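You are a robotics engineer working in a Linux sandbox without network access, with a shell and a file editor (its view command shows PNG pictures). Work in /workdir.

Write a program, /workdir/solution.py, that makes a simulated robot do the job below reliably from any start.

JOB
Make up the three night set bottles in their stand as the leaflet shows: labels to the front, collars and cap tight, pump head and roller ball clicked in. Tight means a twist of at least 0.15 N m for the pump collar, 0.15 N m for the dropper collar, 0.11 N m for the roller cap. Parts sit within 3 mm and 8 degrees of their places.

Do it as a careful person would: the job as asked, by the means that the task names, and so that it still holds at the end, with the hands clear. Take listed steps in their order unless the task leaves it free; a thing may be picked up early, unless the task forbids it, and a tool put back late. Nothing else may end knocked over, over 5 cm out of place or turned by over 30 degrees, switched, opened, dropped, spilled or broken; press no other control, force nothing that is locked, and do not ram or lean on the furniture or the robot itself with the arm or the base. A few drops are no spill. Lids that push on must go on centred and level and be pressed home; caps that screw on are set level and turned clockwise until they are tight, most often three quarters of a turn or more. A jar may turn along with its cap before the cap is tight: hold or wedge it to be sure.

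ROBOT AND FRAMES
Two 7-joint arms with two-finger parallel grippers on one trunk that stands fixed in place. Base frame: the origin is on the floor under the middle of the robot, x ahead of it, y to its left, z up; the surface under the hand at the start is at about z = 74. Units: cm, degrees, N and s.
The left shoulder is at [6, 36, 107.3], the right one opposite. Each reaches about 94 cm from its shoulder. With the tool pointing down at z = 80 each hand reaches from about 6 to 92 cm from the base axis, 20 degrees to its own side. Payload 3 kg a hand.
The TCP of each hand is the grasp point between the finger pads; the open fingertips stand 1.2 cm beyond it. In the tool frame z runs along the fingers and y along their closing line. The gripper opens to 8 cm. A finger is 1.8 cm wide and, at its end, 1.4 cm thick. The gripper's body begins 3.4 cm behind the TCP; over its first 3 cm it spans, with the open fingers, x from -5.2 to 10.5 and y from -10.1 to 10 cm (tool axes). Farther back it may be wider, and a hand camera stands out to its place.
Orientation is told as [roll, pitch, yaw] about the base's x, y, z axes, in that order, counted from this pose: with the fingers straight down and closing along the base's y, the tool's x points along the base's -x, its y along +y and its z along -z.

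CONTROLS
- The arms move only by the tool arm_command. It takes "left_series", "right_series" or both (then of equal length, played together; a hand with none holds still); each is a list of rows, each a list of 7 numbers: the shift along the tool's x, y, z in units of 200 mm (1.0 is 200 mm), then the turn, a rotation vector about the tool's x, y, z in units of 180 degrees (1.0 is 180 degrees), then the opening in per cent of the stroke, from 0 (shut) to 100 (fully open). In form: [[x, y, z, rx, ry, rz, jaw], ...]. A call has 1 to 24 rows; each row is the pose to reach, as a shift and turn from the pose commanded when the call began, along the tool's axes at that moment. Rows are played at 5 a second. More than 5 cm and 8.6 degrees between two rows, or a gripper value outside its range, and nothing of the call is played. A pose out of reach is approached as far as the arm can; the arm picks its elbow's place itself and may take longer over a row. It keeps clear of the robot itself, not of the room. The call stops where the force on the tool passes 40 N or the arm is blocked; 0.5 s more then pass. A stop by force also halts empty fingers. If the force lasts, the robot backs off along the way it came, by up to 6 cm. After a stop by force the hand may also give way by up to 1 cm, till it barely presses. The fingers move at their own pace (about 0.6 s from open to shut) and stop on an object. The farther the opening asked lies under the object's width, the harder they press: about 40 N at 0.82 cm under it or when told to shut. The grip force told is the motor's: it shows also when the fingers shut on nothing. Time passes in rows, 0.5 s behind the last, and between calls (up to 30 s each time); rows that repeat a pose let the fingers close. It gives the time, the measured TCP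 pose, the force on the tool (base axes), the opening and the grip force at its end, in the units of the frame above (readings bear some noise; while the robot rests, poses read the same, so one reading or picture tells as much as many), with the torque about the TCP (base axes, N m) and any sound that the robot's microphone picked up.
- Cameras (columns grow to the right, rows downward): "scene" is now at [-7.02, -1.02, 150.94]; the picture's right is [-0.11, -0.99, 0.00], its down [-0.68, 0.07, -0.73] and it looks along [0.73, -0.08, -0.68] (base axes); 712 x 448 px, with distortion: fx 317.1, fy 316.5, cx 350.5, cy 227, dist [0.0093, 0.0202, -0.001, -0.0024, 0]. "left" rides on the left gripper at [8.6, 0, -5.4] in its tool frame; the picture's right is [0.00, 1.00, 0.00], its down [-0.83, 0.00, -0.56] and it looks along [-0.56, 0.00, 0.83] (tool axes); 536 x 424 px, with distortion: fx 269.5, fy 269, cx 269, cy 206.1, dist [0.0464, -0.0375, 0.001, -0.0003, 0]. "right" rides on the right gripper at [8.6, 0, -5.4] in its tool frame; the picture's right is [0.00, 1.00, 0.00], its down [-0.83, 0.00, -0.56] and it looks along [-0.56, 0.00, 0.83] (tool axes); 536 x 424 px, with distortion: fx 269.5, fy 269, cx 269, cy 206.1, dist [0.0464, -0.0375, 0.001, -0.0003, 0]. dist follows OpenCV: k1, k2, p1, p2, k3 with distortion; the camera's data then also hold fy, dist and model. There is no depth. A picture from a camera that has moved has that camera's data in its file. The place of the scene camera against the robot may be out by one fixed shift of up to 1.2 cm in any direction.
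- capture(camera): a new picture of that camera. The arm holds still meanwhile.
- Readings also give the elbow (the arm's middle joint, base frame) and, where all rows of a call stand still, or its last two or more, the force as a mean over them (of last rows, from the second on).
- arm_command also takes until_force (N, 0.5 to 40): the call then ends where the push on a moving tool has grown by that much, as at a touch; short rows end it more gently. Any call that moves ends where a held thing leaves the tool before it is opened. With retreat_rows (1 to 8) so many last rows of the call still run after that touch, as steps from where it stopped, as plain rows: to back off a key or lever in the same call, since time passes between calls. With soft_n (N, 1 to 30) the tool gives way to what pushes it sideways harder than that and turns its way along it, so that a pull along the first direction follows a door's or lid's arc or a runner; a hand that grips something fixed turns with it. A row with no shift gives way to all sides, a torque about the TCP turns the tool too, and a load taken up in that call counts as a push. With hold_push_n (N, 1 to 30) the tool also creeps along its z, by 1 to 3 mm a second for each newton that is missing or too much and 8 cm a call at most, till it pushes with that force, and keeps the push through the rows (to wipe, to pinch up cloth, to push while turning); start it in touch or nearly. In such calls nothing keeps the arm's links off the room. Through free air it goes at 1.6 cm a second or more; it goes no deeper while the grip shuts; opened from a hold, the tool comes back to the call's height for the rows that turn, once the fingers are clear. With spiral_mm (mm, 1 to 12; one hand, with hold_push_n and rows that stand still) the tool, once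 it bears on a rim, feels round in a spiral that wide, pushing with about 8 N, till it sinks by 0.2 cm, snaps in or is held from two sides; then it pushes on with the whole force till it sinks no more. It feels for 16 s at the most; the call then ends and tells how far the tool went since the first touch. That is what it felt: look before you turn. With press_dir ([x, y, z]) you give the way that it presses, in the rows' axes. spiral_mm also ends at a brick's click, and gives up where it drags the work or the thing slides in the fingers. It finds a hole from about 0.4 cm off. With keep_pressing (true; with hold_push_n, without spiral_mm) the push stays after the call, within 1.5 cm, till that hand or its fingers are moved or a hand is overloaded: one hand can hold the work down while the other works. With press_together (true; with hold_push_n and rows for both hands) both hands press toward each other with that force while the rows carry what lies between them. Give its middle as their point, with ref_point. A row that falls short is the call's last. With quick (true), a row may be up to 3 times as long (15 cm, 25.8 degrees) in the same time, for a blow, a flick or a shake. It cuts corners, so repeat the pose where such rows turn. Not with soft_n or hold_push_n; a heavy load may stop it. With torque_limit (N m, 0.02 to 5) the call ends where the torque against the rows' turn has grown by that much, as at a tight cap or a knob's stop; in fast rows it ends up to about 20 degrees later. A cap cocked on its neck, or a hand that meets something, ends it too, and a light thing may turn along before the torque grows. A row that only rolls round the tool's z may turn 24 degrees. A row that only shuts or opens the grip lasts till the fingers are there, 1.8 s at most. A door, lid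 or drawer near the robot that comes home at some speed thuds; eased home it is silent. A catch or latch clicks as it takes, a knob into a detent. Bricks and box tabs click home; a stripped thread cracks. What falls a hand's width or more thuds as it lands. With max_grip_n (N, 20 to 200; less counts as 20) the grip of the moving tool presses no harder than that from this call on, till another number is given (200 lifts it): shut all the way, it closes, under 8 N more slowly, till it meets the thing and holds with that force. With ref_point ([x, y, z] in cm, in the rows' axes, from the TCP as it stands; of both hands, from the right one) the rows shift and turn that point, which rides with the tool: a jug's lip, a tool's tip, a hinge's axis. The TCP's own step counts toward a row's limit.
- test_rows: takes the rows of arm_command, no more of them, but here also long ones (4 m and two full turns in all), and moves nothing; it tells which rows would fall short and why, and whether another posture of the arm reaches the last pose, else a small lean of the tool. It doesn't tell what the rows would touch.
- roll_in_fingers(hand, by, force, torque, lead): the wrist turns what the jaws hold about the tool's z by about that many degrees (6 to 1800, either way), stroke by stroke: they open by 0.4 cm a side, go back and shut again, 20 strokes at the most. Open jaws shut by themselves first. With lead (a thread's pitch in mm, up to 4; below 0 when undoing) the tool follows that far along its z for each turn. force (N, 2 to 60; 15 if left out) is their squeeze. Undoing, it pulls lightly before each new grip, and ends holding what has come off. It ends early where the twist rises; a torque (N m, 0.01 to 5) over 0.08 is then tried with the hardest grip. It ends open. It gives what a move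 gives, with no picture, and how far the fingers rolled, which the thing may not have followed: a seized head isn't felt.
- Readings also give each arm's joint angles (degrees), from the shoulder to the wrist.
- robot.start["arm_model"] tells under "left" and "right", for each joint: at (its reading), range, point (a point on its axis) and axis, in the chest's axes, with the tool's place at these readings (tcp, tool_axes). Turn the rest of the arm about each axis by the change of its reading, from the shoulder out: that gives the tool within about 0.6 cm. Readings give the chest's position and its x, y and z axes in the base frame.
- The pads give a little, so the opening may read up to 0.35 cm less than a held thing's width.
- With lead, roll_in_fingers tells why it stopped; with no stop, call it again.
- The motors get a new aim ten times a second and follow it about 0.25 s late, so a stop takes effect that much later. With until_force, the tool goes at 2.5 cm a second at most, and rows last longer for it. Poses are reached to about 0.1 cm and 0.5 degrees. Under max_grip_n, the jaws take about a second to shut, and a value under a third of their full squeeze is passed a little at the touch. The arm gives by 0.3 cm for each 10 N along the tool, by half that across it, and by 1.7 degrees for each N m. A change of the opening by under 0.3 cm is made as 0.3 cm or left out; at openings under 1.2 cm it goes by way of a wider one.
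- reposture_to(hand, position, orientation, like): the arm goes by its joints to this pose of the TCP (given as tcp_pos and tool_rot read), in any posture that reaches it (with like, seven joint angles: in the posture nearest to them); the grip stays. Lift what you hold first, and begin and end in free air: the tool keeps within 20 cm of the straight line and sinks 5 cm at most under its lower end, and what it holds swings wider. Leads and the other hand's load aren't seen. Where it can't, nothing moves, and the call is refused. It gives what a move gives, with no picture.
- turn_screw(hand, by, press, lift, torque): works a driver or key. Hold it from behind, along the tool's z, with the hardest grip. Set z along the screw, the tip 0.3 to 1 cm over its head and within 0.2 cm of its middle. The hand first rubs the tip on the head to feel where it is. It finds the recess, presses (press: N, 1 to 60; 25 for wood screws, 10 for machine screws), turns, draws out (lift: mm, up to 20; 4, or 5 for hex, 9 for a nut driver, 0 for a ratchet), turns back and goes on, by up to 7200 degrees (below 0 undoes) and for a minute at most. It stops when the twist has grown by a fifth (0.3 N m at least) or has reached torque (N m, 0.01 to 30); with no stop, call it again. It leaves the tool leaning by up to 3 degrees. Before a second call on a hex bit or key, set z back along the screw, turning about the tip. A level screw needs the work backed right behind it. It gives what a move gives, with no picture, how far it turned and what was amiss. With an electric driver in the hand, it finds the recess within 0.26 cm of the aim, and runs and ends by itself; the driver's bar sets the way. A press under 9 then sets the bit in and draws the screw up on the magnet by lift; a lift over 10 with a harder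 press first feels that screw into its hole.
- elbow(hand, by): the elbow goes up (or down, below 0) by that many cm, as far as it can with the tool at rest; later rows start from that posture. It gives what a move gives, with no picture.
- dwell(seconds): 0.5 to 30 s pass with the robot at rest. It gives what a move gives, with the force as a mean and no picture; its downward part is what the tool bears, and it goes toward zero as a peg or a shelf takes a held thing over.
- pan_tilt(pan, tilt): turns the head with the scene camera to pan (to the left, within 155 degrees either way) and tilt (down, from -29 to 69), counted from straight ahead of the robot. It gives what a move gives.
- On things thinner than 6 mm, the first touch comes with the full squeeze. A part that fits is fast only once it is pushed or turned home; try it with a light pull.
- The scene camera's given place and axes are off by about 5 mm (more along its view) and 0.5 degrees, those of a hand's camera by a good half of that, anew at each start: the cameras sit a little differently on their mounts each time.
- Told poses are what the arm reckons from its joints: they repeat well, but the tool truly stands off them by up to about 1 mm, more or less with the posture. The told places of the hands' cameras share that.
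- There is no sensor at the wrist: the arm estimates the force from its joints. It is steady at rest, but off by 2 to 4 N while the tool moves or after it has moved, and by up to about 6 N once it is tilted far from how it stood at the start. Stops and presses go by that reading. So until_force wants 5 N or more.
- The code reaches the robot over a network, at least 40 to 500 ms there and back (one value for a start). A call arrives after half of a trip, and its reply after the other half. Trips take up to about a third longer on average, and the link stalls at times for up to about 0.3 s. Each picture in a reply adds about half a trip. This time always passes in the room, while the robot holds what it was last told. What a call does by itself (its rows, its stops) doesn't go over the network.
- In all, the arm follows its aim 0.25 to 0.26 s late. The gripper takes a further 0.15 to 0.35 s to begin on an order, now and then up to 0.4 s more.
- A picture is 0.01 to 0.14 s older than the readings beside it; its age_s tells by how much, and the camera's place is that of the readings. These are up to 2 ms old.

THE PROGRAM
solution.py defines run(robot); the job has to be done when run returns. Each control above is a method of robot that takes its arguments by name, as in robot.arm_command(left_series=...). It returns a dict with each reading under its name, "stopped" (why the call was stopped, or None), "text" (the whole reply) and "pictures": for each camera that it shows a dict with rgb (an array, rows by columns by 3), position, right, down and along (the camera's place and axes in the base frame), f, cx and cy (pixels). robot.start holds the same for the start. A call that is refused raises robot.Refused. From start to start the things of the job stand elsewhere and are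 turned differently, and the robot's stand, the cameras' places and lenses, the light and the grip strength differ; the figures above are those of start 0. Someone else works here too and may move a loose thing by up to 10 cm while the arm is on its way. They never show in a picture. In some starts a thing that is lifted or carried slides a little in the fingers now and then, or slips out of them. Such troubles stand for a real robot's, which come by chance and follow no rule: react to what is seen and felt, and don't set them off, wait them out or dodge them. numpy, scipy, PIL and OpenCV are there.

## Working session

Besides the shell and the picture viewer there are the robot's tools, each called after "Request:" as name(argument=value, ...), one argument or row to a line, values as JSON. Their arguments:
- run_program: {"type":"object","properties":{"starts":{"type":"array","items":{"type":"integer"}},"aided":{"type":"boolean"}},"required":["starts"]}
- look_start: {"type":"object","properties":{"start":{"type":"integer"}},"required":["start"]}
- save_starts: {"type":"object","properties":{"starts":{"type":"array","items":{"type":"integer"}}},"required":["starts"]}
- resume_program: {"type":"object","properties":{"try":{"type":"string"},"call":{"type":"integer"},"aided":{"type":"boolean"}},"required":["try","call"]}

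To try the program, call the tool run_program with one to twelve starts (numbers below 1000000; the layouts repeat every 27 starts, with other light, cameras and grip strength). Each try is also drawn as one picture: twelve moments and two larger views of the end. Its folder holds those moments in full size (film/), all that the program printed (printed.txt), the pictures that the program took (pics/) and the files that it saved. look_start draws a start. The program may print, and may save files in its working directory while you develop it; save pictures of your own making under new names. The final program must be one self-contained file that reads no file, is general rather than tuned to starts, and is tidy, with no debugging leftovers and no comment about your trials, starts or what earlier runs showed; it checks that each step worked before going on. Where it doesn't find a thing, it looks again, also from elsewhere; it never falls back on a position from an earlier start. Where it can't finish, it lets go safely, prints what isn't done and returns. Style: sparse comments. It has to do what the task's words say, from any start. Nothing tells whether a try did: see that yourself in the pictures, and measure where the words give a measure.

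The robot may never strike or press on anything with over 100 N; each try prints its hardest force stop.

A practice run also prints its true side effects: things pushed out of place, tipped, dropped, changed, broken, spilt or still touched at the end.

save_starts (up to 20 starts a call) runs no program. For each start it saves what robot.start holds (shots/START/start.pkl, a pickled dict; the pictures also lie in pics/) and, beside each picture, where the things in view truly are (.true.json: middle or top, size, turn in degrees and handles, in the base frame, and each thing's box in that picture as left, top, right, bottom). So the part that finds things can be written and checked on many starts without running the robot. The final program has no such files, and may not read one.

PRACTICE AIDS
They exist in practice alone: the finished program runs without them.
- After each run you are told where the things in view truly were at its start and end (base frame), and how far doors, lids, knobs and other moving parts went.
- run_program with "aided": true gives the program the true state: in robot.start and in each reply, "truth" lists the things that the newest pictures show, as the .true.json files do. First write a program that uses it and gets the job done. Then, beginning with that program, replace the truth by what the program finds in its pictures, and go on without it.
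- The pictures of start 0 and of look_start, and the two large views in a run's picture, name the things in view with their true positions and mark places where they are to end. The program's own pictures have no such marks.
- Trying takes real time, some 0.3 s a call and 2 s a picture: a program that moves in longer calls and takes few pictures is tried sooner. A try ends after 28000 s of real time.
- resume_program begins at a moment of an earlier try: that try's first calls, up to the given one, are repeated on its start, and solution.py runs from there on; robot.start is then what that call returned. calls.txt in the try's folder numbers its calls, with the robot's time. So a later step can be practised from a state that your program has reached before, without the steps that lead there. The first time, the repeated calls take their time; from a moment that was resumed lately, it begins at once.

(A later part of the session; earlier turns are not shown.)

```bash
cd /workdir; ls dev; wc dev/*.py; cat dev/job.py
```

```text
a1.py
a2.py
arm.py
bench.py
build.sh
calib.py
core.py
data.py
dbg.py
dims.pkl
exp1.py
exp2.py
exp3.py
exp4.py
exp5.py
exp6.py
exp7.py
exp8.py
find.py
fitdims.py
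fl.sh
head5.py
head6.py
job.py
lg.sh
lib0.py
lv.py
mk.sh
mkres.py
mont.py
mounts.pkl
obs.py
obs2.py
obs3.py
off.py
old
r069.npy
r069.pkl
res.py
s.sh
shapes.py
shp.py
sl.sh
t1.py
t10.py
t11.py
t12.py
t13.py
t14.py
t15.py
t16.py
t17.py
t18.py
t19.py
t2.py
t20.py
t21.py
t22.py
t23.py
t3.py
t4.py
t5.py
t6.py
t7.py
t8.py
t9.py
tr.py
x1.py
x10.py
x11.py
x12.py
x13.py
x14.py
x2.py
x3.py
x4.py
x5.py
x6.py
x7.py
x8.py
x9.py
    17     73    876 dev/a1.py
    26    114   2144 dev/a2.py
   197   1059   9079 dev/arm.py
   285   1629  14346 dev/bench.py
    48    318   2187 dev/calib.py
   345   2029  16142 dev/core.py
    34    119   2186 dev/data.py
   100    780   6210 dev/dbg.py
   103    865   5824 dev/exp1.py
    41    297   2178 dev/exp2.py
   149   1153   8101 dev/exp3.py
   141   1374   9987 dev/exp4.py
   133   1293   9514 dev/exp5.py
   126    940   6803 dev/exp6.py
   140   1302   9757 dev/exp7.py
    22    128    963 dev/exp8.py
    77    520   3977 dev/find.py
    43    218   2592 dev/fitdims.py
   117   1160   8568 dev/head5.py
   131   1244   9319 dev/head6.py
   355   1678  15529 dev/job.py
    26    100   1472 dev/lib0.py
    11     37    918 dev/lv.py
    37    265   2134 dev/mkres.py
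    18     57   1116 dev/mont.py
    27    270   2084 dev/obs.py
    13     99    909 dev/obs2.py
     7     22    582 dev/obs3.py
    33    133   2039 dev/off.py
    19    536   6449 dev/res.py
   137   1027   7350 dev/shapes.py
    45     86   2521 dev/shp.py
    13     27    398 dev/t1.py
    16     37    944 dev/t10.py
    11     22    715 dev/t11.py
    34    160   2532 dev/t12.py
     7     17    609 dev/t13.py
    10     30    719 dev/t14.py
     9     27    706 dev/t15.py
    22     76   1505 dev/t16.py
    10     36    555 dev/t17.py
    55    200   2856 dev/t18.py
    12     44    783 dev/t19.py
    32    124   1698 dev/t2.py
     9     40    660 dev/t20.py
     6     18    246 dev/t21.py
    27    147   1582 dev/t22.py
    25     93   1394 dev/t23.py
    26    124   1539 dev/t3.py
    12     30    570 dev/t4.py
    41    185   2304 dev/t5.py
     8     22    361 dev/t6.py
    25    123   1630 dev/t7.py
    16     42   1056 dev/t8.py
    10     41    669 dev/t9.py
     8     63    486 dev/tr.py
    38    290   2002 dev/x1.py
    10     91    652 dev/x10.py
    20    196   1382 dev/x11.py
    20    175   1262 dev/x12.py
    17    157   1182 dev/x13.py
    10     91    629 dev/x14.py
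    37    296   1862 dev/x2.py
    38    294   2003 dev/x3.py
    36    323   2149 dev/x4.py
    41    378   2605 dev/x5.py
    46    422   2746 dev/x6.py
    35    291   1990 dev/x7.py
    25    177   1323 dev/x8.py
    45    464   3242 dev/x9.py
  3865  26298 225402 total


# the height of the grip over a cap's seat while turning, and the twist that counts as tight, with a margin
TURNING = {"pump collar": (2.0, 0.3), "dropper collar": (2.5, 0.3), "roller cap": (2.6, 0.25)}
CLICKING = ("pump head", "roller ball")


class Job(Bench):
    def __init__(self, robot):
        super().__init__(robot)
        self.taken_from, self.loose_collar = None, None

    def attempt(self, step, *arguments):
        for tries_left in reversed(range(6)):
            try:
                return step(*arguments)
            except Trouble as trouble:
                print(trouble)
                self.let_go()
                if not tries_left:
                    raise

    def let_go(self):
        """Puts a held thing back where it came from, and lifts the hands off the work."""
        for arm in self.arms:
            try:
                arm.ease()
                if arm.hold:
                    self.lift(arm)
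                    self.put_down(arm, self.taken_from)
            except Trouble as trouble:
                print(trouble)
            self.release(arm)

    def choose_arm(self, name, goal):
        pos = self.things[name].pos
        arm = max(self.arms, key=lambda arm: (self.plan_grip(arm, name, goal)[0] > -0.4, arm.reach(pos)))
        self.give_way_to(arm)
        return arm

    def close_on(self, arm, name, pos, axes):
        part, body = PARTS[name], self.things[name]
        arm.opening = part.width + 1.4
        self.travel(arm, np.r_[pos[:2], body.pos[2] + body.shape.bounds[1, 2] + 2.6], axes)
        if not self.still_there(name, [arm.look()]):
            raise Trouble(f"the {name} has moved")
        arm.move(pos + 0.3 * UP, axes, 1.0, until_force=10)
        arm.settle(pos, axes, within=0.05)
        arm.grip(part.force)
        if not -0.4 < arm.gap - part.width < 0.2:
            raise Trouble(f"the grip missed the {name}")
        arm.hold = Hold(name, body, arm.pos, arm.axes)

    def pick(self, arm, name, goal):
        ease, pos, axes = self.plan_grip(arm, name, goal)
        if ease < -0.8:
            raise Trouble(f"the {name} is out of reach")
        self.close_on(arm, name, pos, axes)
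        self.taken_from = arm.load
        self.lift(arm)

    def lift(self, arm):
        arm.move(arm.pos + UP * (1 + length_below(arm.hold.name)), step=1.5)

    def check_load(self, arm, view):
        """Notes it if the held thing has slid in the fingers, and tells whether it has."""
        body, frame = arm.load, tool_axes(arm.yaw)
        pivot = (arm.pos - body.pos) @ body.axes
        snap(body, [view], (0, 0, (-0.3, 1.8)), 0.06, [(0, angle, 0) for angle in (-6, -3, 0, 3, 6)], frame=frame, pivot=pivot)
        fit(body, [view], (0.03, 0.03, 0.2), (0.3, 3), 0.3, frame=frame, pivot=pivot)
        slid = abs(body.world(pivot)[2] - arm.pos[2]) > 0.25
        if slid:
            arm.hold = Hold(arm.hold.name, body, arm.pos, arm.axes)
        return slid

    def hover(self, arm, goal):
        """Brings the held thing over its goal; returns the view from there."""
        rise = PARTS[arm.hold.name].entry + 3
        goal = self.best_turn(arm, arm.hold, goal, rise)[1]
        self.travel(arm, *arm.hold.tool_pose(goal.moved(rise * UP)))
        view = arm.look()
        self.check_load(arm, view)
        return view

    def lower(self, arm, goal, rest):
        """Sets the held thing down on its goal, feeling round for the way in where it catches."""
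        name = arm.hold.name
        if name in ROUND:
            goal = goal.moved(spin=arm.load.yaw - goal.yaw)
        height, tip = PARTS[name].entry, -length_below(name)
        for k in range(14):
            pos, axes = arm.hold.tool_pose(goal)
            start = pos + about_z(137.5 * k) @ (0.055 * math.sqrt(k), 0, height + 0.25)
            arm.move(start + 0.25 * UP, axes, 1.0)
            arm.settle(start, axes, arm.hold.offset + arm.hold.axes @ (tip * UP))
            arm.touch_down(pos[2], 14 if name == "pump head" else 6)
            if arm.pos[2] - pos[2] > rest + 0.25:
                self.check_load(arm, arm.look())
            if name in BOTTLES and arm.load.pos[2] - goal.pos[2] > 0.25:
                arm.stay(2, hold_push_n=8, spiral_mm=3, press_dir=list(-arm.axes[2]))
                arm.ease()
                arm.touch_down(arm.hold.tool_pose(goal)[0][2])
            height = arm.load.pos[2] - goal.pos[2]
            if height < rest + 0.25:
                return
        raise Trouble(f"the {name} doesn't go in")

    def release(self, arm):
        """Opens a little, and rises clear of what was between the fingers."""
        if arm.hold:
            name, load = arm.hold.name, arm.load
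            if name == "stand":
                self.follow(name, Body(load.shape, np.r_[load.pos[:2], arm.level], about_z(load.yaw)))
            else:
                self.things[name] = load
        if arm.opening == 0:
            arm.ease()
            arm.open(arm.gap + 1.0)
            arm.shift(3 * UP)

    def put_down(self, arm, goal):
        self.hover(arm, goal)
        self.lower(arm, goal, 0.0)
        self.release(arm)

    def bring_stand_near(self):
        """Moves the empty stand if the arms can't work on it upright where it is."""
        if self.reach_round(self.stand) > 2.5 and abs(wrap(self.stand.yaw + 90)) < 30:
            return
        arm = self.choose_arm("stand", self.stand)
        self.find_stand(arm)
        goal = self.place_for_stand(self.see(arm, self.stand.pos - (10, 0, 0), 34, 0))
        if goal is None:
            raise Trouble("there is no free place for the stand")
        arm = self.choose_arm("stand", goal)
        self.inspect(arm, "serum bottle")
        goal.pos[2] = arm.level
        self.pick(arm, "stand", goal)
        self.put_down(arm, goal)
        self.find_stand(arm)
        if apart(self.stand.pos, goal.pos) > 1.5:
            raise Trouble("the stand isn't where it was to go")

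    def fit_part(self, name):
        if name not in self.things:
            self.search(name)
        arm = self.choose_arm(name, self.place_of(name))
        if name not in self.mounted:
            self.mount(arm, name)
        if name == "pump collar":
            self.start_thread(arm)
        if name in TURNING:
            self.screw(arm, name)
        elif not self.sits(arm, name, PARTS[name].rest * (name == "pump stem")):
            if name not in CLICKING:
                self.mounted.remove(name)
            raise Trouble(f"the {name} doesn't sit right")

    def mount(self, arm, name):
        if name not in HOLDERS and self.plan_grip(arm, name, self.place_of(name))[0] < 0.2:
            spot = self.free_spot(arm, name)
            self.measure(arm, name)
            self.pick(arm, name, spot)
            self.put_down(arm, spot)
        self.inspect(arm, name)
        self.measure(arm, name)
        self.pick(arm, name, self.place_of(name))
        if not self.still_there("stand", [self.hover(arm, self.place_of(name))]):
            self.inspect(arm, name)
            self.hover(arm, self.place_of(name))
        arm.sounds = ""
        self.lower(arm, self.place_of(name), PARTS[name].rest)
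        if name in CLICKING:
            self.click_in(arm, name)
        self.release(arm)
        self.mounted.append(name)

    def click_in(self, arm, name):
        for force in (22, 30, 38, 40):
            if "snap" not in arm.sounds:
                arm.shift(-2.4 * UP, 0.1, until_force=force)
                arm.ease()
        if "snap" not in arm.sounds:
            raise Trouble(f"the {name} doesn't click in")

    def sits(self, arm, name, proud=0.0):
        """Looks whether a part sits in its place, level and the right way round."""
        views, body = self.inspect(arm, name), self.things[name]
        snap(body, views, (0.2, 0.2, (-0.6, 1.5)), 0.1, others=self.assembly)
        share = fit(body, views, 0.1, 2, 0 if name in ROUND else 3, self.assembly)
        if name in BOTTLES:
            turn_label_right(name, body, views)
        place = self.place_of(name)
        return (share > 0.3 and apart(body.pos, place.pos) < 0.45 and -0.5 < body.pos[2] - place.pos[2] < proud + 0.5
                and body.tilt < 8 and (name in ROUND or abs(wrap(body.yaw - place.yaw)) < 8))

    def over_neck(self, arm, height):
        """The tool's pose so high over the lotion bottle's mouth, closing along the stand."""
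        mouth = np.r_[self.things["lotion bottle"].world((0, 0, 10))[:2], arm.level + POCKET_FLOOR + 10]
        return mouth + height * UP, tool_axes(self.stand.yaw + 90)

    def feel_collar(self, arm):
        """How high the pump collar's top stands over the bottle's mouth, felt with a fingertip either side of the stem."""
        pos, axes = self.over_neck(arm, 3.5)
        if apart(arm.pos, pos) > 1 or abs(wrap(arm.yaw - self.stand.yaw - 90)) > 10:
            self.travel(arm, pos + 3 * UP, axes)
        arm.opening = 1.9
        arm.move(pos + 0.8 * UP, axes, 2.0)
        arm.settle(pos, axes, within=0.06)
        arm.touch_down(pos[2] - 1.5)
        arm.stay(6)
        height = arm.pos[2] - pos[2] + 2.3
        arm.shift(0.5 * UP)
        return height

    def let_slip_in(self, arm, height):
        """Lifts the stem with its collar and lets it slide home; leaves it be if the bottle comes along."""
        bottle, view = self.things["lotion bottle"], arm.look()
        seen = bottle.moved()
        if fit(seen, [view], (0.1, 0.03, 0.03), 0, 1, self.assembly[:1] + self.assembly[-2:], self.stand.axes) < 0.3:
            self.inspect(arm, "pump collar")
            return False
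        bottle.pos += self.stand.axes[:, 0] * ((seen.pos - bottle.pos) @ self.stand.axes[:, 0])
        arm.settle(*self.over_neck(arm, 2.95), within=0.04)
        arm.grip(20)
        if not -0.25 < arm.gap - PARTS["pump stem"].width < 0.1:
            raise Trouble("the grip missed the pump stem")
        top, axes = arm.pos + height * UP, arm.axes
        arm.shift(1.4 * UP, 0.5)
        snap(seen, [arm.look()], (0.1, 0.1, (-0.3, 1.7)), 0.05, others=self.assembly[:1])
        held = seen.pos[2] - bottle.pos[2] > 0.7
        if held:
            arm.shift(-1.4 * UP, 0.3)
        else:
            arm.move(top, axes, 2.5)
            arm.settle(top, axes)
        arm.open(1.9)
        return held

    def start_thread(self, arm):
        """The stem is too snug for a push to bring the collar to its thread; sliding in freely, it gets there."""
        if self.loose_collar is None:
            self.inspect(arm, "pump collar")
            self.stroke(arm, "pump collar", 90, 11, 0.5)
            self.loose_collar = self.feel_collar(arm)
        else:
            self.feel_collar(arm)
        for k in range(70):
            held = self.let_slip_in(arm, 7.9 - 0.37 * k % 0.6)
            height = self.feel_collar(arm)
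            if held or height < self.loose_collar - 0.09:
                self.stroke(arm, "pump collar", 120, 11, 0.8)
                if self.feel_collar(arm) < self.loose_collar - 0.14 or held:
                    arm.shift(3 * UP)
                    return
            elif height > self.loose_collar + 0.2:
                self.level_collar(arm)
                self.feel_collar(arm)
        raise Trouble("the pump collar doesn't find its thread")

    def level_collar(self, arm):
        pos = self.things["lotion bottle"].world((0, 0, 11.4))
        for yaw in (-45 * arm.sign, 45 * arm.sign):
            arm.opening, axes = 5.0, tool_axes(self.stand.yaw + 90 + yaw)
            self.travel(arm, pos + 4 * UP, axes)
            arm.move(pos, axes, 1.0, until_force=10)
            arm.grip(30)
            arm.touch_down(pos[2] - 0.5)
            self.release(arm)

    def sweep(self, arm, name, pos):
        """The yaws between which the hand can turn a cap without meeting the other bottles."""
        obstacles, runs = self.obstacles(arm, at=pos), [[]]
        for yaw in arm.middle_yaw(pos) + np.arange(-135, 136, 5):
            if obstacles.room(pos, tool_axes(yaw), PARTS[name].width + 1.0) > 0.25:
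                runs[-1].append(yaw)
            else:
                runs.append([])
        run = max(runs, key=len)[1:-1]
        if len(run) < 9:
            raise Trouble(f"there is no room to turn the {name}")
        yaws = sorted(run, key=abs)[:31]
        return max(yaws), min(yaws)

    def stroke(self, arm, name, most, press, limit):
        """Turns a cap clockwise, bearing down so that the stand stays; gives the angle, and whether the twist ended it."""
        pos = self.seat_of(name) + TURNING[name][0] * UP
        first, last = self.sweep(arm, name, pos)
        arm.opening = PARTS[name].width + 1.0
        if arm.pos[2] > pos[2] + 1 or apart(arm.pos, pos) > 0.5:
            self.travel(arm, pos + 4.5 * UP, tool_axes(first))
            arm.move(pos + 0.3 * UP, tool_axes(first), 1.0, until_force=10)
        else:
            arm.roll(arm.yaw - first, 20)
        arm.settle(pos, tool_axes(first), within=0.04)
        arm.grip(40)
        if not -0.4 < arm.gap - PARTS[name].width < 0.2:
            raise Trouble(f"the grip missed the {name}")
        arm.shift(-press / 16 * UP, 0.3)
        stopped = arm.roll(min(most, first - last), 7, torque_limit=limit)["stopped"]
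        angle = first - arm.yaw
        arm.ease()
        arm.open(PARTS[name].width + 1.0)
        return angle, bool(stopped)

    def seat_of(self, name):
        bottle = bottle_of(name)
        return self.things[bottle].world((0, 0, BOTTLES[bottle][5] - 1.25))

    def thread_left(self, arm, name):
        """Looks how far over its seat the cap between the fingers stands, and where the stand is now."""
        views = [arm.look()]
        if not self.track_stand(views, (BOTTLES[bottle_of(name)][0], 0, 0), 20):
            views = self.inspect(arm, name)
        cap = self.things[name] = Body(SHAPES[name], self.seat_of(name), self.stand.axes)
        snap(cap, views, (0, 0, (-0.3, 1.6)), 0.05, others=self.assembly)
        fit(cap, views, (0.03, 0.03, 0.2), 1, 0, self.assembly)
        if name == "pump collar":
            self.things["pump stem"].pos = cap.pos + 1.25 * UP
        return cap.pos[2] - self.seat_of(name)[2]

    def screw(self, arm, name):
        """Turns a cap till it is down and twice stops the hand; a thread that is stiff at its start gets more force."""
        turned, stops, left = 0, 0, 1.0
        self.inspect(arm, name)
        for _ in range(40):
            stiff = stops and left > 0.4
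            angle, stopped = self.stroke(arm, name, *((25, 18, 1.0) if stiff else (150, 11, TURNING[name][1])))
            left = self.thread_left(arm, name)
            turned, stops = turned + angle, stops * (angle < 45) + 1 if stopped else 0
            if stops > 1 and left < 0.25:
                return
            if left > 1.1 or left > 0.55 and turned > 550:
                self.mounted.remove(name)
                self.loose_collar = None
                raise Trouble(f"the {name} isn't on its thread")
        raise Trouble(f"the {name} doesn't get tight")


def run(robot):
    job = Job(robot)
    open_steps = list(PARTS)[1:]
    try:
        job.attempt(job.survey)
        job.attempt(job.bring_stand_near)
        while open_steps:
            job.attempt(job.fit_part, open_steps[0])
            open_steps.pop(0)
    except Trouble:
        print("Not done:", ", ".join(open_steps))
    for arm in job.arms:
        try:
            job.park(arm)
        except Trouble as trouble:
            print(trouble)
```

```bash
cd /workdir; cat dev/arm.py; cat dev/dbg.py; cat dev/mk.sh dev/lg.sh dev/s.sh
```

```text
class Trouble(Exception):
    pass


class Slipped(Trouble):
    pass


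def tool_axes(yaw=0.0, pitch=0.0):
    return about_z(yaw) @ turn([0, pitch, 0]) @ TOOL_DOWN


def rotvec(matrix):
    return Rotation.from_matrix(matrix).as_rotvec(degrees=True)


class Hold:
    """How a gripped thing sits in the tool's frame."""

    def __init__(self, name, body, pos, axes):
        self.name, self.offset, self.axes = name, (body.pos - pos) @ axes, axes.T @ body.axes
        self.offset[1] *= name == "stand"

    def body(self, pos, axes):
        return Body(SHAPES[self.name], pos + axes @ self.offset, axes @ self.axes)

    def tool_pose(self, body):
        axes = body.axes @ self.axes.T
        return body.pos - axes @ self.offset, axes


class Arm:
    def __init__(self, robot, readings, side):
        self.robot, self.readings, self.side = robot, readings, side
        self.sign = 1 if side == "left" else -1
        self.opening, self.hold, self.sounds = 8.0, None, ""
        self.mount, self.level = np.zeros(6), TABLE
        self.eye_in_tool = (readings["pictures"][side]["position"] - self.pos) @ self.axes
        model = readings["arm_model"][side]
        shoulder, elbow, wrist = np.array(model["point"])[[1, 3, 5]]
        self.shoulder = shoulder + readings["chest position"]
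        self.span = np.linalg.norm(elbow - shoulder) + np.linalg.norm(wrist - elbow)
        hand, along = model["tcp"] - wrist, np.array(model["axis"][6])
        self.hand_length, self.hand_offset = abs(hand @ along), np.linalg.norm(np.cross(hand, along))

    pos = property(lambda self: np.array(self.readings[self.side + "_tcp_pos"], float))
    force = property(lambda self: np.array(self.readings[self.side + "_ft_force"], float))
    twist = property(lambda self: self.readings[self.side + "_ft_torque"][2])
    gap = property(lambda self: self.readings[self.side + "_finger_gap"])
    yaw = property(lambda self: self.wrist_yaw(self.pos, self.axes))
    load = property(lambda self: self.hold.body(self.pos, self.axes))

    @property
    def axes(self):
        return Rotation.from_euler("xyz", self.readings[self.side + "_tool_rot"], degrees=True).as_matrix() @ TOOL_DOWN

    def middle_yaw(self, pos):
        return math.degrees(math.atan2(pos[1] - self.shoulder[1], pos[0] - self.shoulder[0])) - 45 * self.sign

    def wrist_yaw(self, pos, axes):
        """The tool's yaw, counted the way round that the wrist can get there."""
        middle = self.middle_yaw(pos)
        return middle + wrap(math.degrees(math.atan2(-axes[0, 1], axes[1, 1])) - middle)

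    def wrist_room(self, pos, axes):
        return 145 - abs(self.wrist_yaw(pos, axes) - self.middle_yaw(pos))

    def reach(self, pos, axes=TOOL_DOWN):
        """How much farther the arm could stretch at this pose."""
        way = (pos - self.shoulder) @ axes - self.hand_length * UP
        return self.span - math.hypot(way[2], math.hypot(*way[:2]) - self.hand_offset)

    def drawn_in(self, pos, axes):
        return pos + unit((self.shoulder - pos) * (1, 1, 0)) * max(1.5 - self.reach(pos, axes), 0) * 1.1

    def call(self, control, **arguments):
        try:
            reply = getattr(self.robot, control)(**arguments)
        except self.robot.Refused as refusal:
            raise Trouble(f"a call was refused: {refusal}") from refusal
        self.readings.update(reply)
        self.sounds += str(reply.get("heard") or "")
        if self.hold and self.gap < 0.3:
            name, self.hold = self.hold.name, None
            raise Slipped(f"the {name} slipped out of the fingers")
        return reply

    def play_rows(self, rows, **options):
        jaw = float(np.clip(self.opening / 0.08, 0, 100))
        return self.call("arm_command", **{self.side + "_series": [[*map(float, row), jaw] for row in rows]}, **options)

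    def play(self, steps, **options):
        """Plays (shift, turn) steps given in base axes, counted from the pose last commanded."""
        axes = self.axes
        return self.play_rows([np.r_[shift @ axes / 20, spin @ axes / 180] for shift, spin in steps], **options)

    def stay(self, rows=2, **options):
        return self.play_rows(np.zeros((rows, 6)), **options)

    def roll(self, angle, step, **options):
        """Turns about the tool's own axis; clockwise from above where the angle is positive."""
        n = math.ceil(abs(angle) / step + 0.01)
        return self.play_rows([(0, 0, 0, 0, 0, angle * (i + 1) / n / 180) for i in range(n)], **options)

    def shift(self, shift, step=1.0, **options):
        n = int(np.clip(math.ceil(np.linalg.norm(shift) / step), 1, 24))
        return self.play([(shift * (i + 1) / n, np.zeros(3)) for i in range(n)], **options)

    def move(self, pos, axes=None, step=4.0, **options):
        axes = self.axes if axes is None else axes
        shift, spin = pos - self.pos, rotvec(axes @ self.axes.T)
        swing = self.wrist_yaw(pos, axes) - self.yaw
        n = math.ceil(max(np.linalg.norm(shift) / step, max(np.linalg.norm(spin), abs(swing)) / 7.5) * 1.3 + 0.01)
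        if n > 24:
            self.move(self.pos + shift / 2, about_z(swing / 2) @ self.axes, step, **options)
            return self.move(pos, axes, step, **options)
        t = np.arange(1, n + 1) / n
        t = t - 0.3 * np.sin(2 * np.pi * t) / (2 * np.pi)
        reply = self.play([(shift * k, spin * k) for k in t], **options)
        if reply["stopped"]:
            self.stay(3)
            raise Trouble(f"the {self.side} arm was stopped: {reply['stopped']}")

    def settle(self, pos, axes, point=np.zeros(3), within=0.03):
        """Hops till a point of the tool stands where the pose wants it; the arm ignores smaller steps."""
        goal = pos + axes @ point
        for attempt in range(8):
            miss, spin = goal - self.pos - self.axes @ point, rotvec(axes @ self.axes.T)
            if np.linalg.norm(miss) > 1.5 or np.linalg.norm(spin) > 5:
                raise Trouble(f"the {self.side} arm doesn't get to its place")
            askew = np.linalg.norm(spin) > 0.5 and attempt < 3
            if np.linalg.norm(miss[:2]) < within + 0.004 * attempt and abs(miss[2]) < 0.12 and not askew:
                break
            spin = spin * askew
            shift = miss * (0.7 if np.linalg.norm(miss) < 0.15 else 1) - np.cross(np.radians(spin), self.axes @ point)
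            self.play([(shift + 0.25 * UP, spin + UP * askew), (shift, spin)])

    def touch_down(self, z, force=6):
        """Lowers the tool to a little under z, or till it bears on something."""
        if self.pos[2] - z > 2 and self.shift(UP * (z + 1.2 - self.pos[2]), 0.3, until_force=force)["stopped"]:
            self.shift(0.2 * UP)
        for _ in range(4):
            if self.pos[2] < z - 0.25 or self.shift(UP * max(z - 0.5 - self.pos[2], -2.4), 0.1, until_force=force)["stopped"]:
                break

    def ease(self):
        """Takes back a push that is left on the tool."""
        if self.force[2] > 6:
            self.shift(UP * (self.force[2] - 3) / 18, 0.3)

    def open(self, gap):
        self.opening, self.hold = min(gap, 8.0), None
        self.stay(3)

    def grip(self, force):
        self.opening = 0.0
        self.stay(4, max_grip_n=force)

    def fingers(self, shape):
        return [Body(SHAPES[shape], self.pos + self.axes[:, 1] * k * self.gap / 2, self.axes * (1, k, 1)) for k in (1, -1)]

    def look(self):
        picture = self.call("capture", camera=self.side)["pictures"][self.side]
        blockers = self.fingers("finger") + ([self.load] if self.hold else [])
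        view = View(dict(picture, position=self.pos + self.axes @ self.eye_in_tool), self.mount, blockers)
        view.pads = self.fingers("pad")
        return view

    def pose_to_see(self, point, distance, yaw, pitch=0.0):
        axes = tool_axes(yaw, pitch)
        return self.drawn_in(point - axes @ (np.array([-0.45, 0, 0.893]) * distance + self.eye_in_tool), axes), axes


def box_distance(points, boxes):
    return np.linalg.norm(np.maximum(np.maximum(boxes[:, :1] - points, points - boxes[:, 1:]), 0), axis=2).min(0)


class Obstacles:
    def __init__(self, bodies, floor):
        self.points = np.vstack([body.world(body.shape.surface) for body in bodies] + [np.zeros(3)])
        self.floor = floor

    def room(self, pos, axes, gap, hold=None):
        """The least distance from the hand, and from what it holds, to these things; at most 3 cm."""
        points = self.points[np.linalg.norm(self.points[:, :2] - pos[:2], axis=1) < 16]
        fingers = FINGER_BOXES + (0, gap / 2, 0)
        fingers[0, 1, 2] = 1.2
        boxes, local = np.vstack([fingers, PALM_BOXES]), (points - pos) @ axes
        local[:, 1] = np.abs(local[:, 1])
        distance = box_distance(local, boxes)
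        if hold:
            body = hold.body(pos, axes)
            distance = np.minimum(distance, box_distance((points - body.pos) @ body.axes, body.shape.bounds[None]))
        lowest = pos[2] + (boxes * axes[2]).min(1).sum(1).min()
        return min(np.min(distance, initial=3.0), 10 * (lowest - self.floor))


import pickle as _pk, time as _time, builtins as _bi
np.set_printoptions(suppress=True, linewidth=200, precision=2)
_LOG = open("log.txt", "w")
_N = [0]
_TR = {}
_JOB = [None]; _TZ = [0]
NAMES={'bottle stand':'stand','dropper pipette':'pipette','left serum tray':'left tray','right serum tray':'right tray'}
def log(*a):
    _bi.print(f"[{_N[0]}]", *a, file=_LOG, flush=True)
def print(*a):
    log("!!", *a); MAX_TROUBLES[0] -= 1
    if str(a[0]).startswith("Not done"): _bi.print(*a)
def seed_truth(t):
    t = t or []
    for x in (t if isinstance(t, list) else t["things"]): _TR[NAMES.get(x["name"], x["name"])] = dict(x, n=_N[0])
_call = Arm.call
class Abort(BaseException): pass
LIMIT = [2600]; _T0 = []; MAX_TROUBLES = [6]
def _dcall(self, control, **k):
    _N[0] += 1
    if not _T0: _T0.append(self.readings["t"])
    if self.readings["t"] - _T0[0] > LIMIT[0] or MAX_TROUBLES[0] < 0: raise Abort()
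    try: r = _call(self, control, **k)
    except Trouble as e: log("  CALL FAILED", control, e); raise
    seed_truth(r.get("truth"))
    if "torque_limit" in k: _TZ[0] = self.twist
    opts = {a: b for a, b in k.items() if not a.endswith("_series")}
    extra = [l for l in r["text"].split("\n") if not l.startswith(("t:", "left_", "right_", "chest", "head pan", "left joints", "right joints", "pictures"))]
    if control != "capture":
        log(f"  {r['t']:.0f}s {self.side[0]} {control[:4]}{len(k.get(self.side + '_series', []))} {opts or ''} p{self.pos} r{r[self.side + '_tool_rot']} F{r[self.side + '_ft_force']} Tz{r[self.side + '_ft_torque'][2]} g{self.gap}/{r[self.side + '_grasp_force']}", *extra)
    else:
        p = r["pictures"][k["camera"]]; j = _JOB[0]
        state = dict(things={n: (b.pos, b.axes) for n, b in j.things.items()}, mounted=list(j.mounted), hold=self.hold and (self.hold.name, self.hold.offset, self.hold.axes), level=self.level)
        _pk.dump((dict(p, rgb=cv2.imencode(".png", p["rgb"])[1]), dict({a: b for a, b in self.readings.items() if a not in ("pictures", "text", "arm_model")}, state=state), self.side, self.mount, self.eye_in_tool), open(f"v{_N[0]:04d}.pkl", "wb"))
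        log("  capture", k["camera"])
    return r
Arm.call = _dcall
def truth_body(name):
    t = _TR[name]; p = np.array(t["centre"], float); R = about_z(t["yaw"])
    p[2] -= {"stand": 1.4, "lotion bottle": 5, "serum bottle": 4, "eye gel bottle": 3.6, "pump collar": .9, "dropper collar": .9, "roller cap": 1.6, "pump head": .9, "pump stem": -2.6, "pipette": -1.4, "roller ball": .3}.get(name, p[2] - 74)
    if name == "pump head": p += R @ [0, .75, 0]
    return Body(None, p, R)
def err(name, body):
    if name not in _TR or body is None: return f"{None if body is None else body.pos}"
    t = truth_body(name)
    return f"{body.pos} e{body.pos - t.pos}" + ("" if name in ROUND else f" eyaw {wrap(body.yaw - t.yaw):.1f}") + f" tilt {body.tilt:.1f}/{_TR[name].get('tilt')}" + (" STALE" if _TR[name]["n"] < _N[0] - 3 else "")
_LAST = {}
def _note(fname):
    f = globals()[fname]
    def g(*a, **k):
        r = f(*a, **k); _LAST.setdefault(fname, []).append(round(float(r), 2)); return r
    globals()[fname] = g
for _f in ("fit", "likeness", "calibrate_on_stand", "calibrate_on_pads"): _note(_f)
def _hook(cls, m, after=None):
    f = getattr(cls, m, None)
    if f is None: return
    def g(self, *a, **k):
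        names = [x for x in a if isinstance(x, str)]; saved = dict(_LAST); _LAST.clear()
        if after is None: log("==", m, *names)
        try: r = f(self, *a, **k)
        except Trouble:
            if after: log("-- FAILED", m, *names, {a: b[-4:] for a, b in _LAST.items()})
            raise
        if after: log("--", m, *names, after(self, r, *a), *[f"{a[:4]}{b[-4:]}" for a, b in _LAST.items()])
        _LAST.clear(); _LAST.update(saved)
        return r
    setattr(cls, m, g)
for _m in ("survey", "bring_stand_near", "fit_part", "search", "let_go", "screw", "start_thread", "level_collar", "click_in", "put_down", "stand_up"): _hook(Job, _m)
_hook(Job, "calibrate", lambda j, r, a: f"{a.side} {a.mount} {err('stand', j.stand)}")
_hook(Job, "find_things", lambda j, r, a, c, v: "".join(f"\n     {n} {j.scores.get(n, 0):.2f} {err(n, b)}" for n, b in j.things.items() if apart(b.pos, c) < 20 and 'holder' not in n))
_hook(Job, "measure", lambda j, r, a, n: err(n, j.things[n]))
_hook(Job, "still_there", lambda j, r, n, v: r)
_hook(Job, "find_stand", lambda j, r, a: err("stand", j.stand))
_hook(Job, "track_stand", lambda j, r, *a: f"{r} {err('stand', j.stand)}")
_hook(Job, "inspect", lambda j, r, a, n: " | ".join(f"{m[:7]} {err(m, j.things[m])}" for m in j.mounted if bottle_of(m) == bottle_of(n)))
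_hook(Job, "check_load", lambda j, r, a, v: f"{a.hold.name} {r} {err(a.hold.name, a.load)}")
_hook(Job, "lower", lambda j, r, a, g, rest: f"{a.hold.name} left {a.load.pos[2] - g.pos[2]:.2f} {a.load.pos - g.pos}")
_hook(Job, "sits", lambda j, r, a, n, *x: f"{r} miss {j.things[n].pos - j.place_of(n).pos} {err(n, j.things[n])}")
def _t(n): t = _TR.get(n, {}); return f"true {t.get('centre')} y{t.get('yaw')} t{t.get('tilt')}"
def _tt(a):
    if _TR: a.look()
    return " | ".join(f"{_TR[n]['centre'][2]} y{_TR[n]['yaw']} t{_TR[n]['tilt']}" for n in ("pump collar", "pump stem", "lotion bottle") if n in _TR)
_hook(Job, "feel_collar", lambda j, r, a: f"{r:.2f} loose {j.loose_collar} {_tt(a)}")
_hook(Job, "let_slip_in", lambda j, r, a, h: f"{h:.2f} {r} {a.sounds} {_tt(a)}")
_hook(Job, "stroke", lambda j, r, a, n, *x: f"{x} {r[0]:.0f} {r[1]} Tz {_TZ[0]} {a.sounds}")
_hook(Job, "thread_left", lambda j, r, a, n: f"{r:.2f} {_t(n)} stand {_TR['stand']['yaw']}")
_hook(Job, "pick", lambda j, r, a, n, g: f"{a.side} yaw {a.yaw:.0f} pitch {math.degrees(math.asin(a.axes[2, 0])):.0f} gap {a.gap}")
_init = Job.__init__
def _dinit(self, robot):
    _init(self, robot); _JOB[0] = self; seed_truth(robot.start.get("truth"))
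Job.__init__ = _dinit
_run = run
def run(robot):
    try: _run(robot)
    except Abort: log("ABORTED"); _bi.print("ABORTED")
    except Exception as e:
        import traceback; log(traceback.format_exc()); _bi.print("CRASH", repr(e)[:200])
    log("END", *[f"\n  {n} {t['centre']} y{t['yaw']} t{t.get('tilt')}" for n, t in _TR.items()])
#!/bin/bash
cd /workdir/dev; ./build.sh core.py shapes.py arm.py calib.py find.py bench.py job.py "$@"
#!/bin/bash
# lg.sh [run] : step log of a run without the END block
d=${1:-$(ls -d /workdir/runs/* | tail -1)}; grep -av "^\[[0-9]*\]   " $d/log.txt | sed '/\] END/,$d' | cut -c1-${W:-190}
#!/bin/bash
d=${1:-$(ls -d /workdir/runs/* | tail -1)}
grep -vE "^\[[0-9]+\]   " $d/log.txt | grep -E "^\[[0-9]+\] [a-z]" | cut -c1-${2:-200}
```

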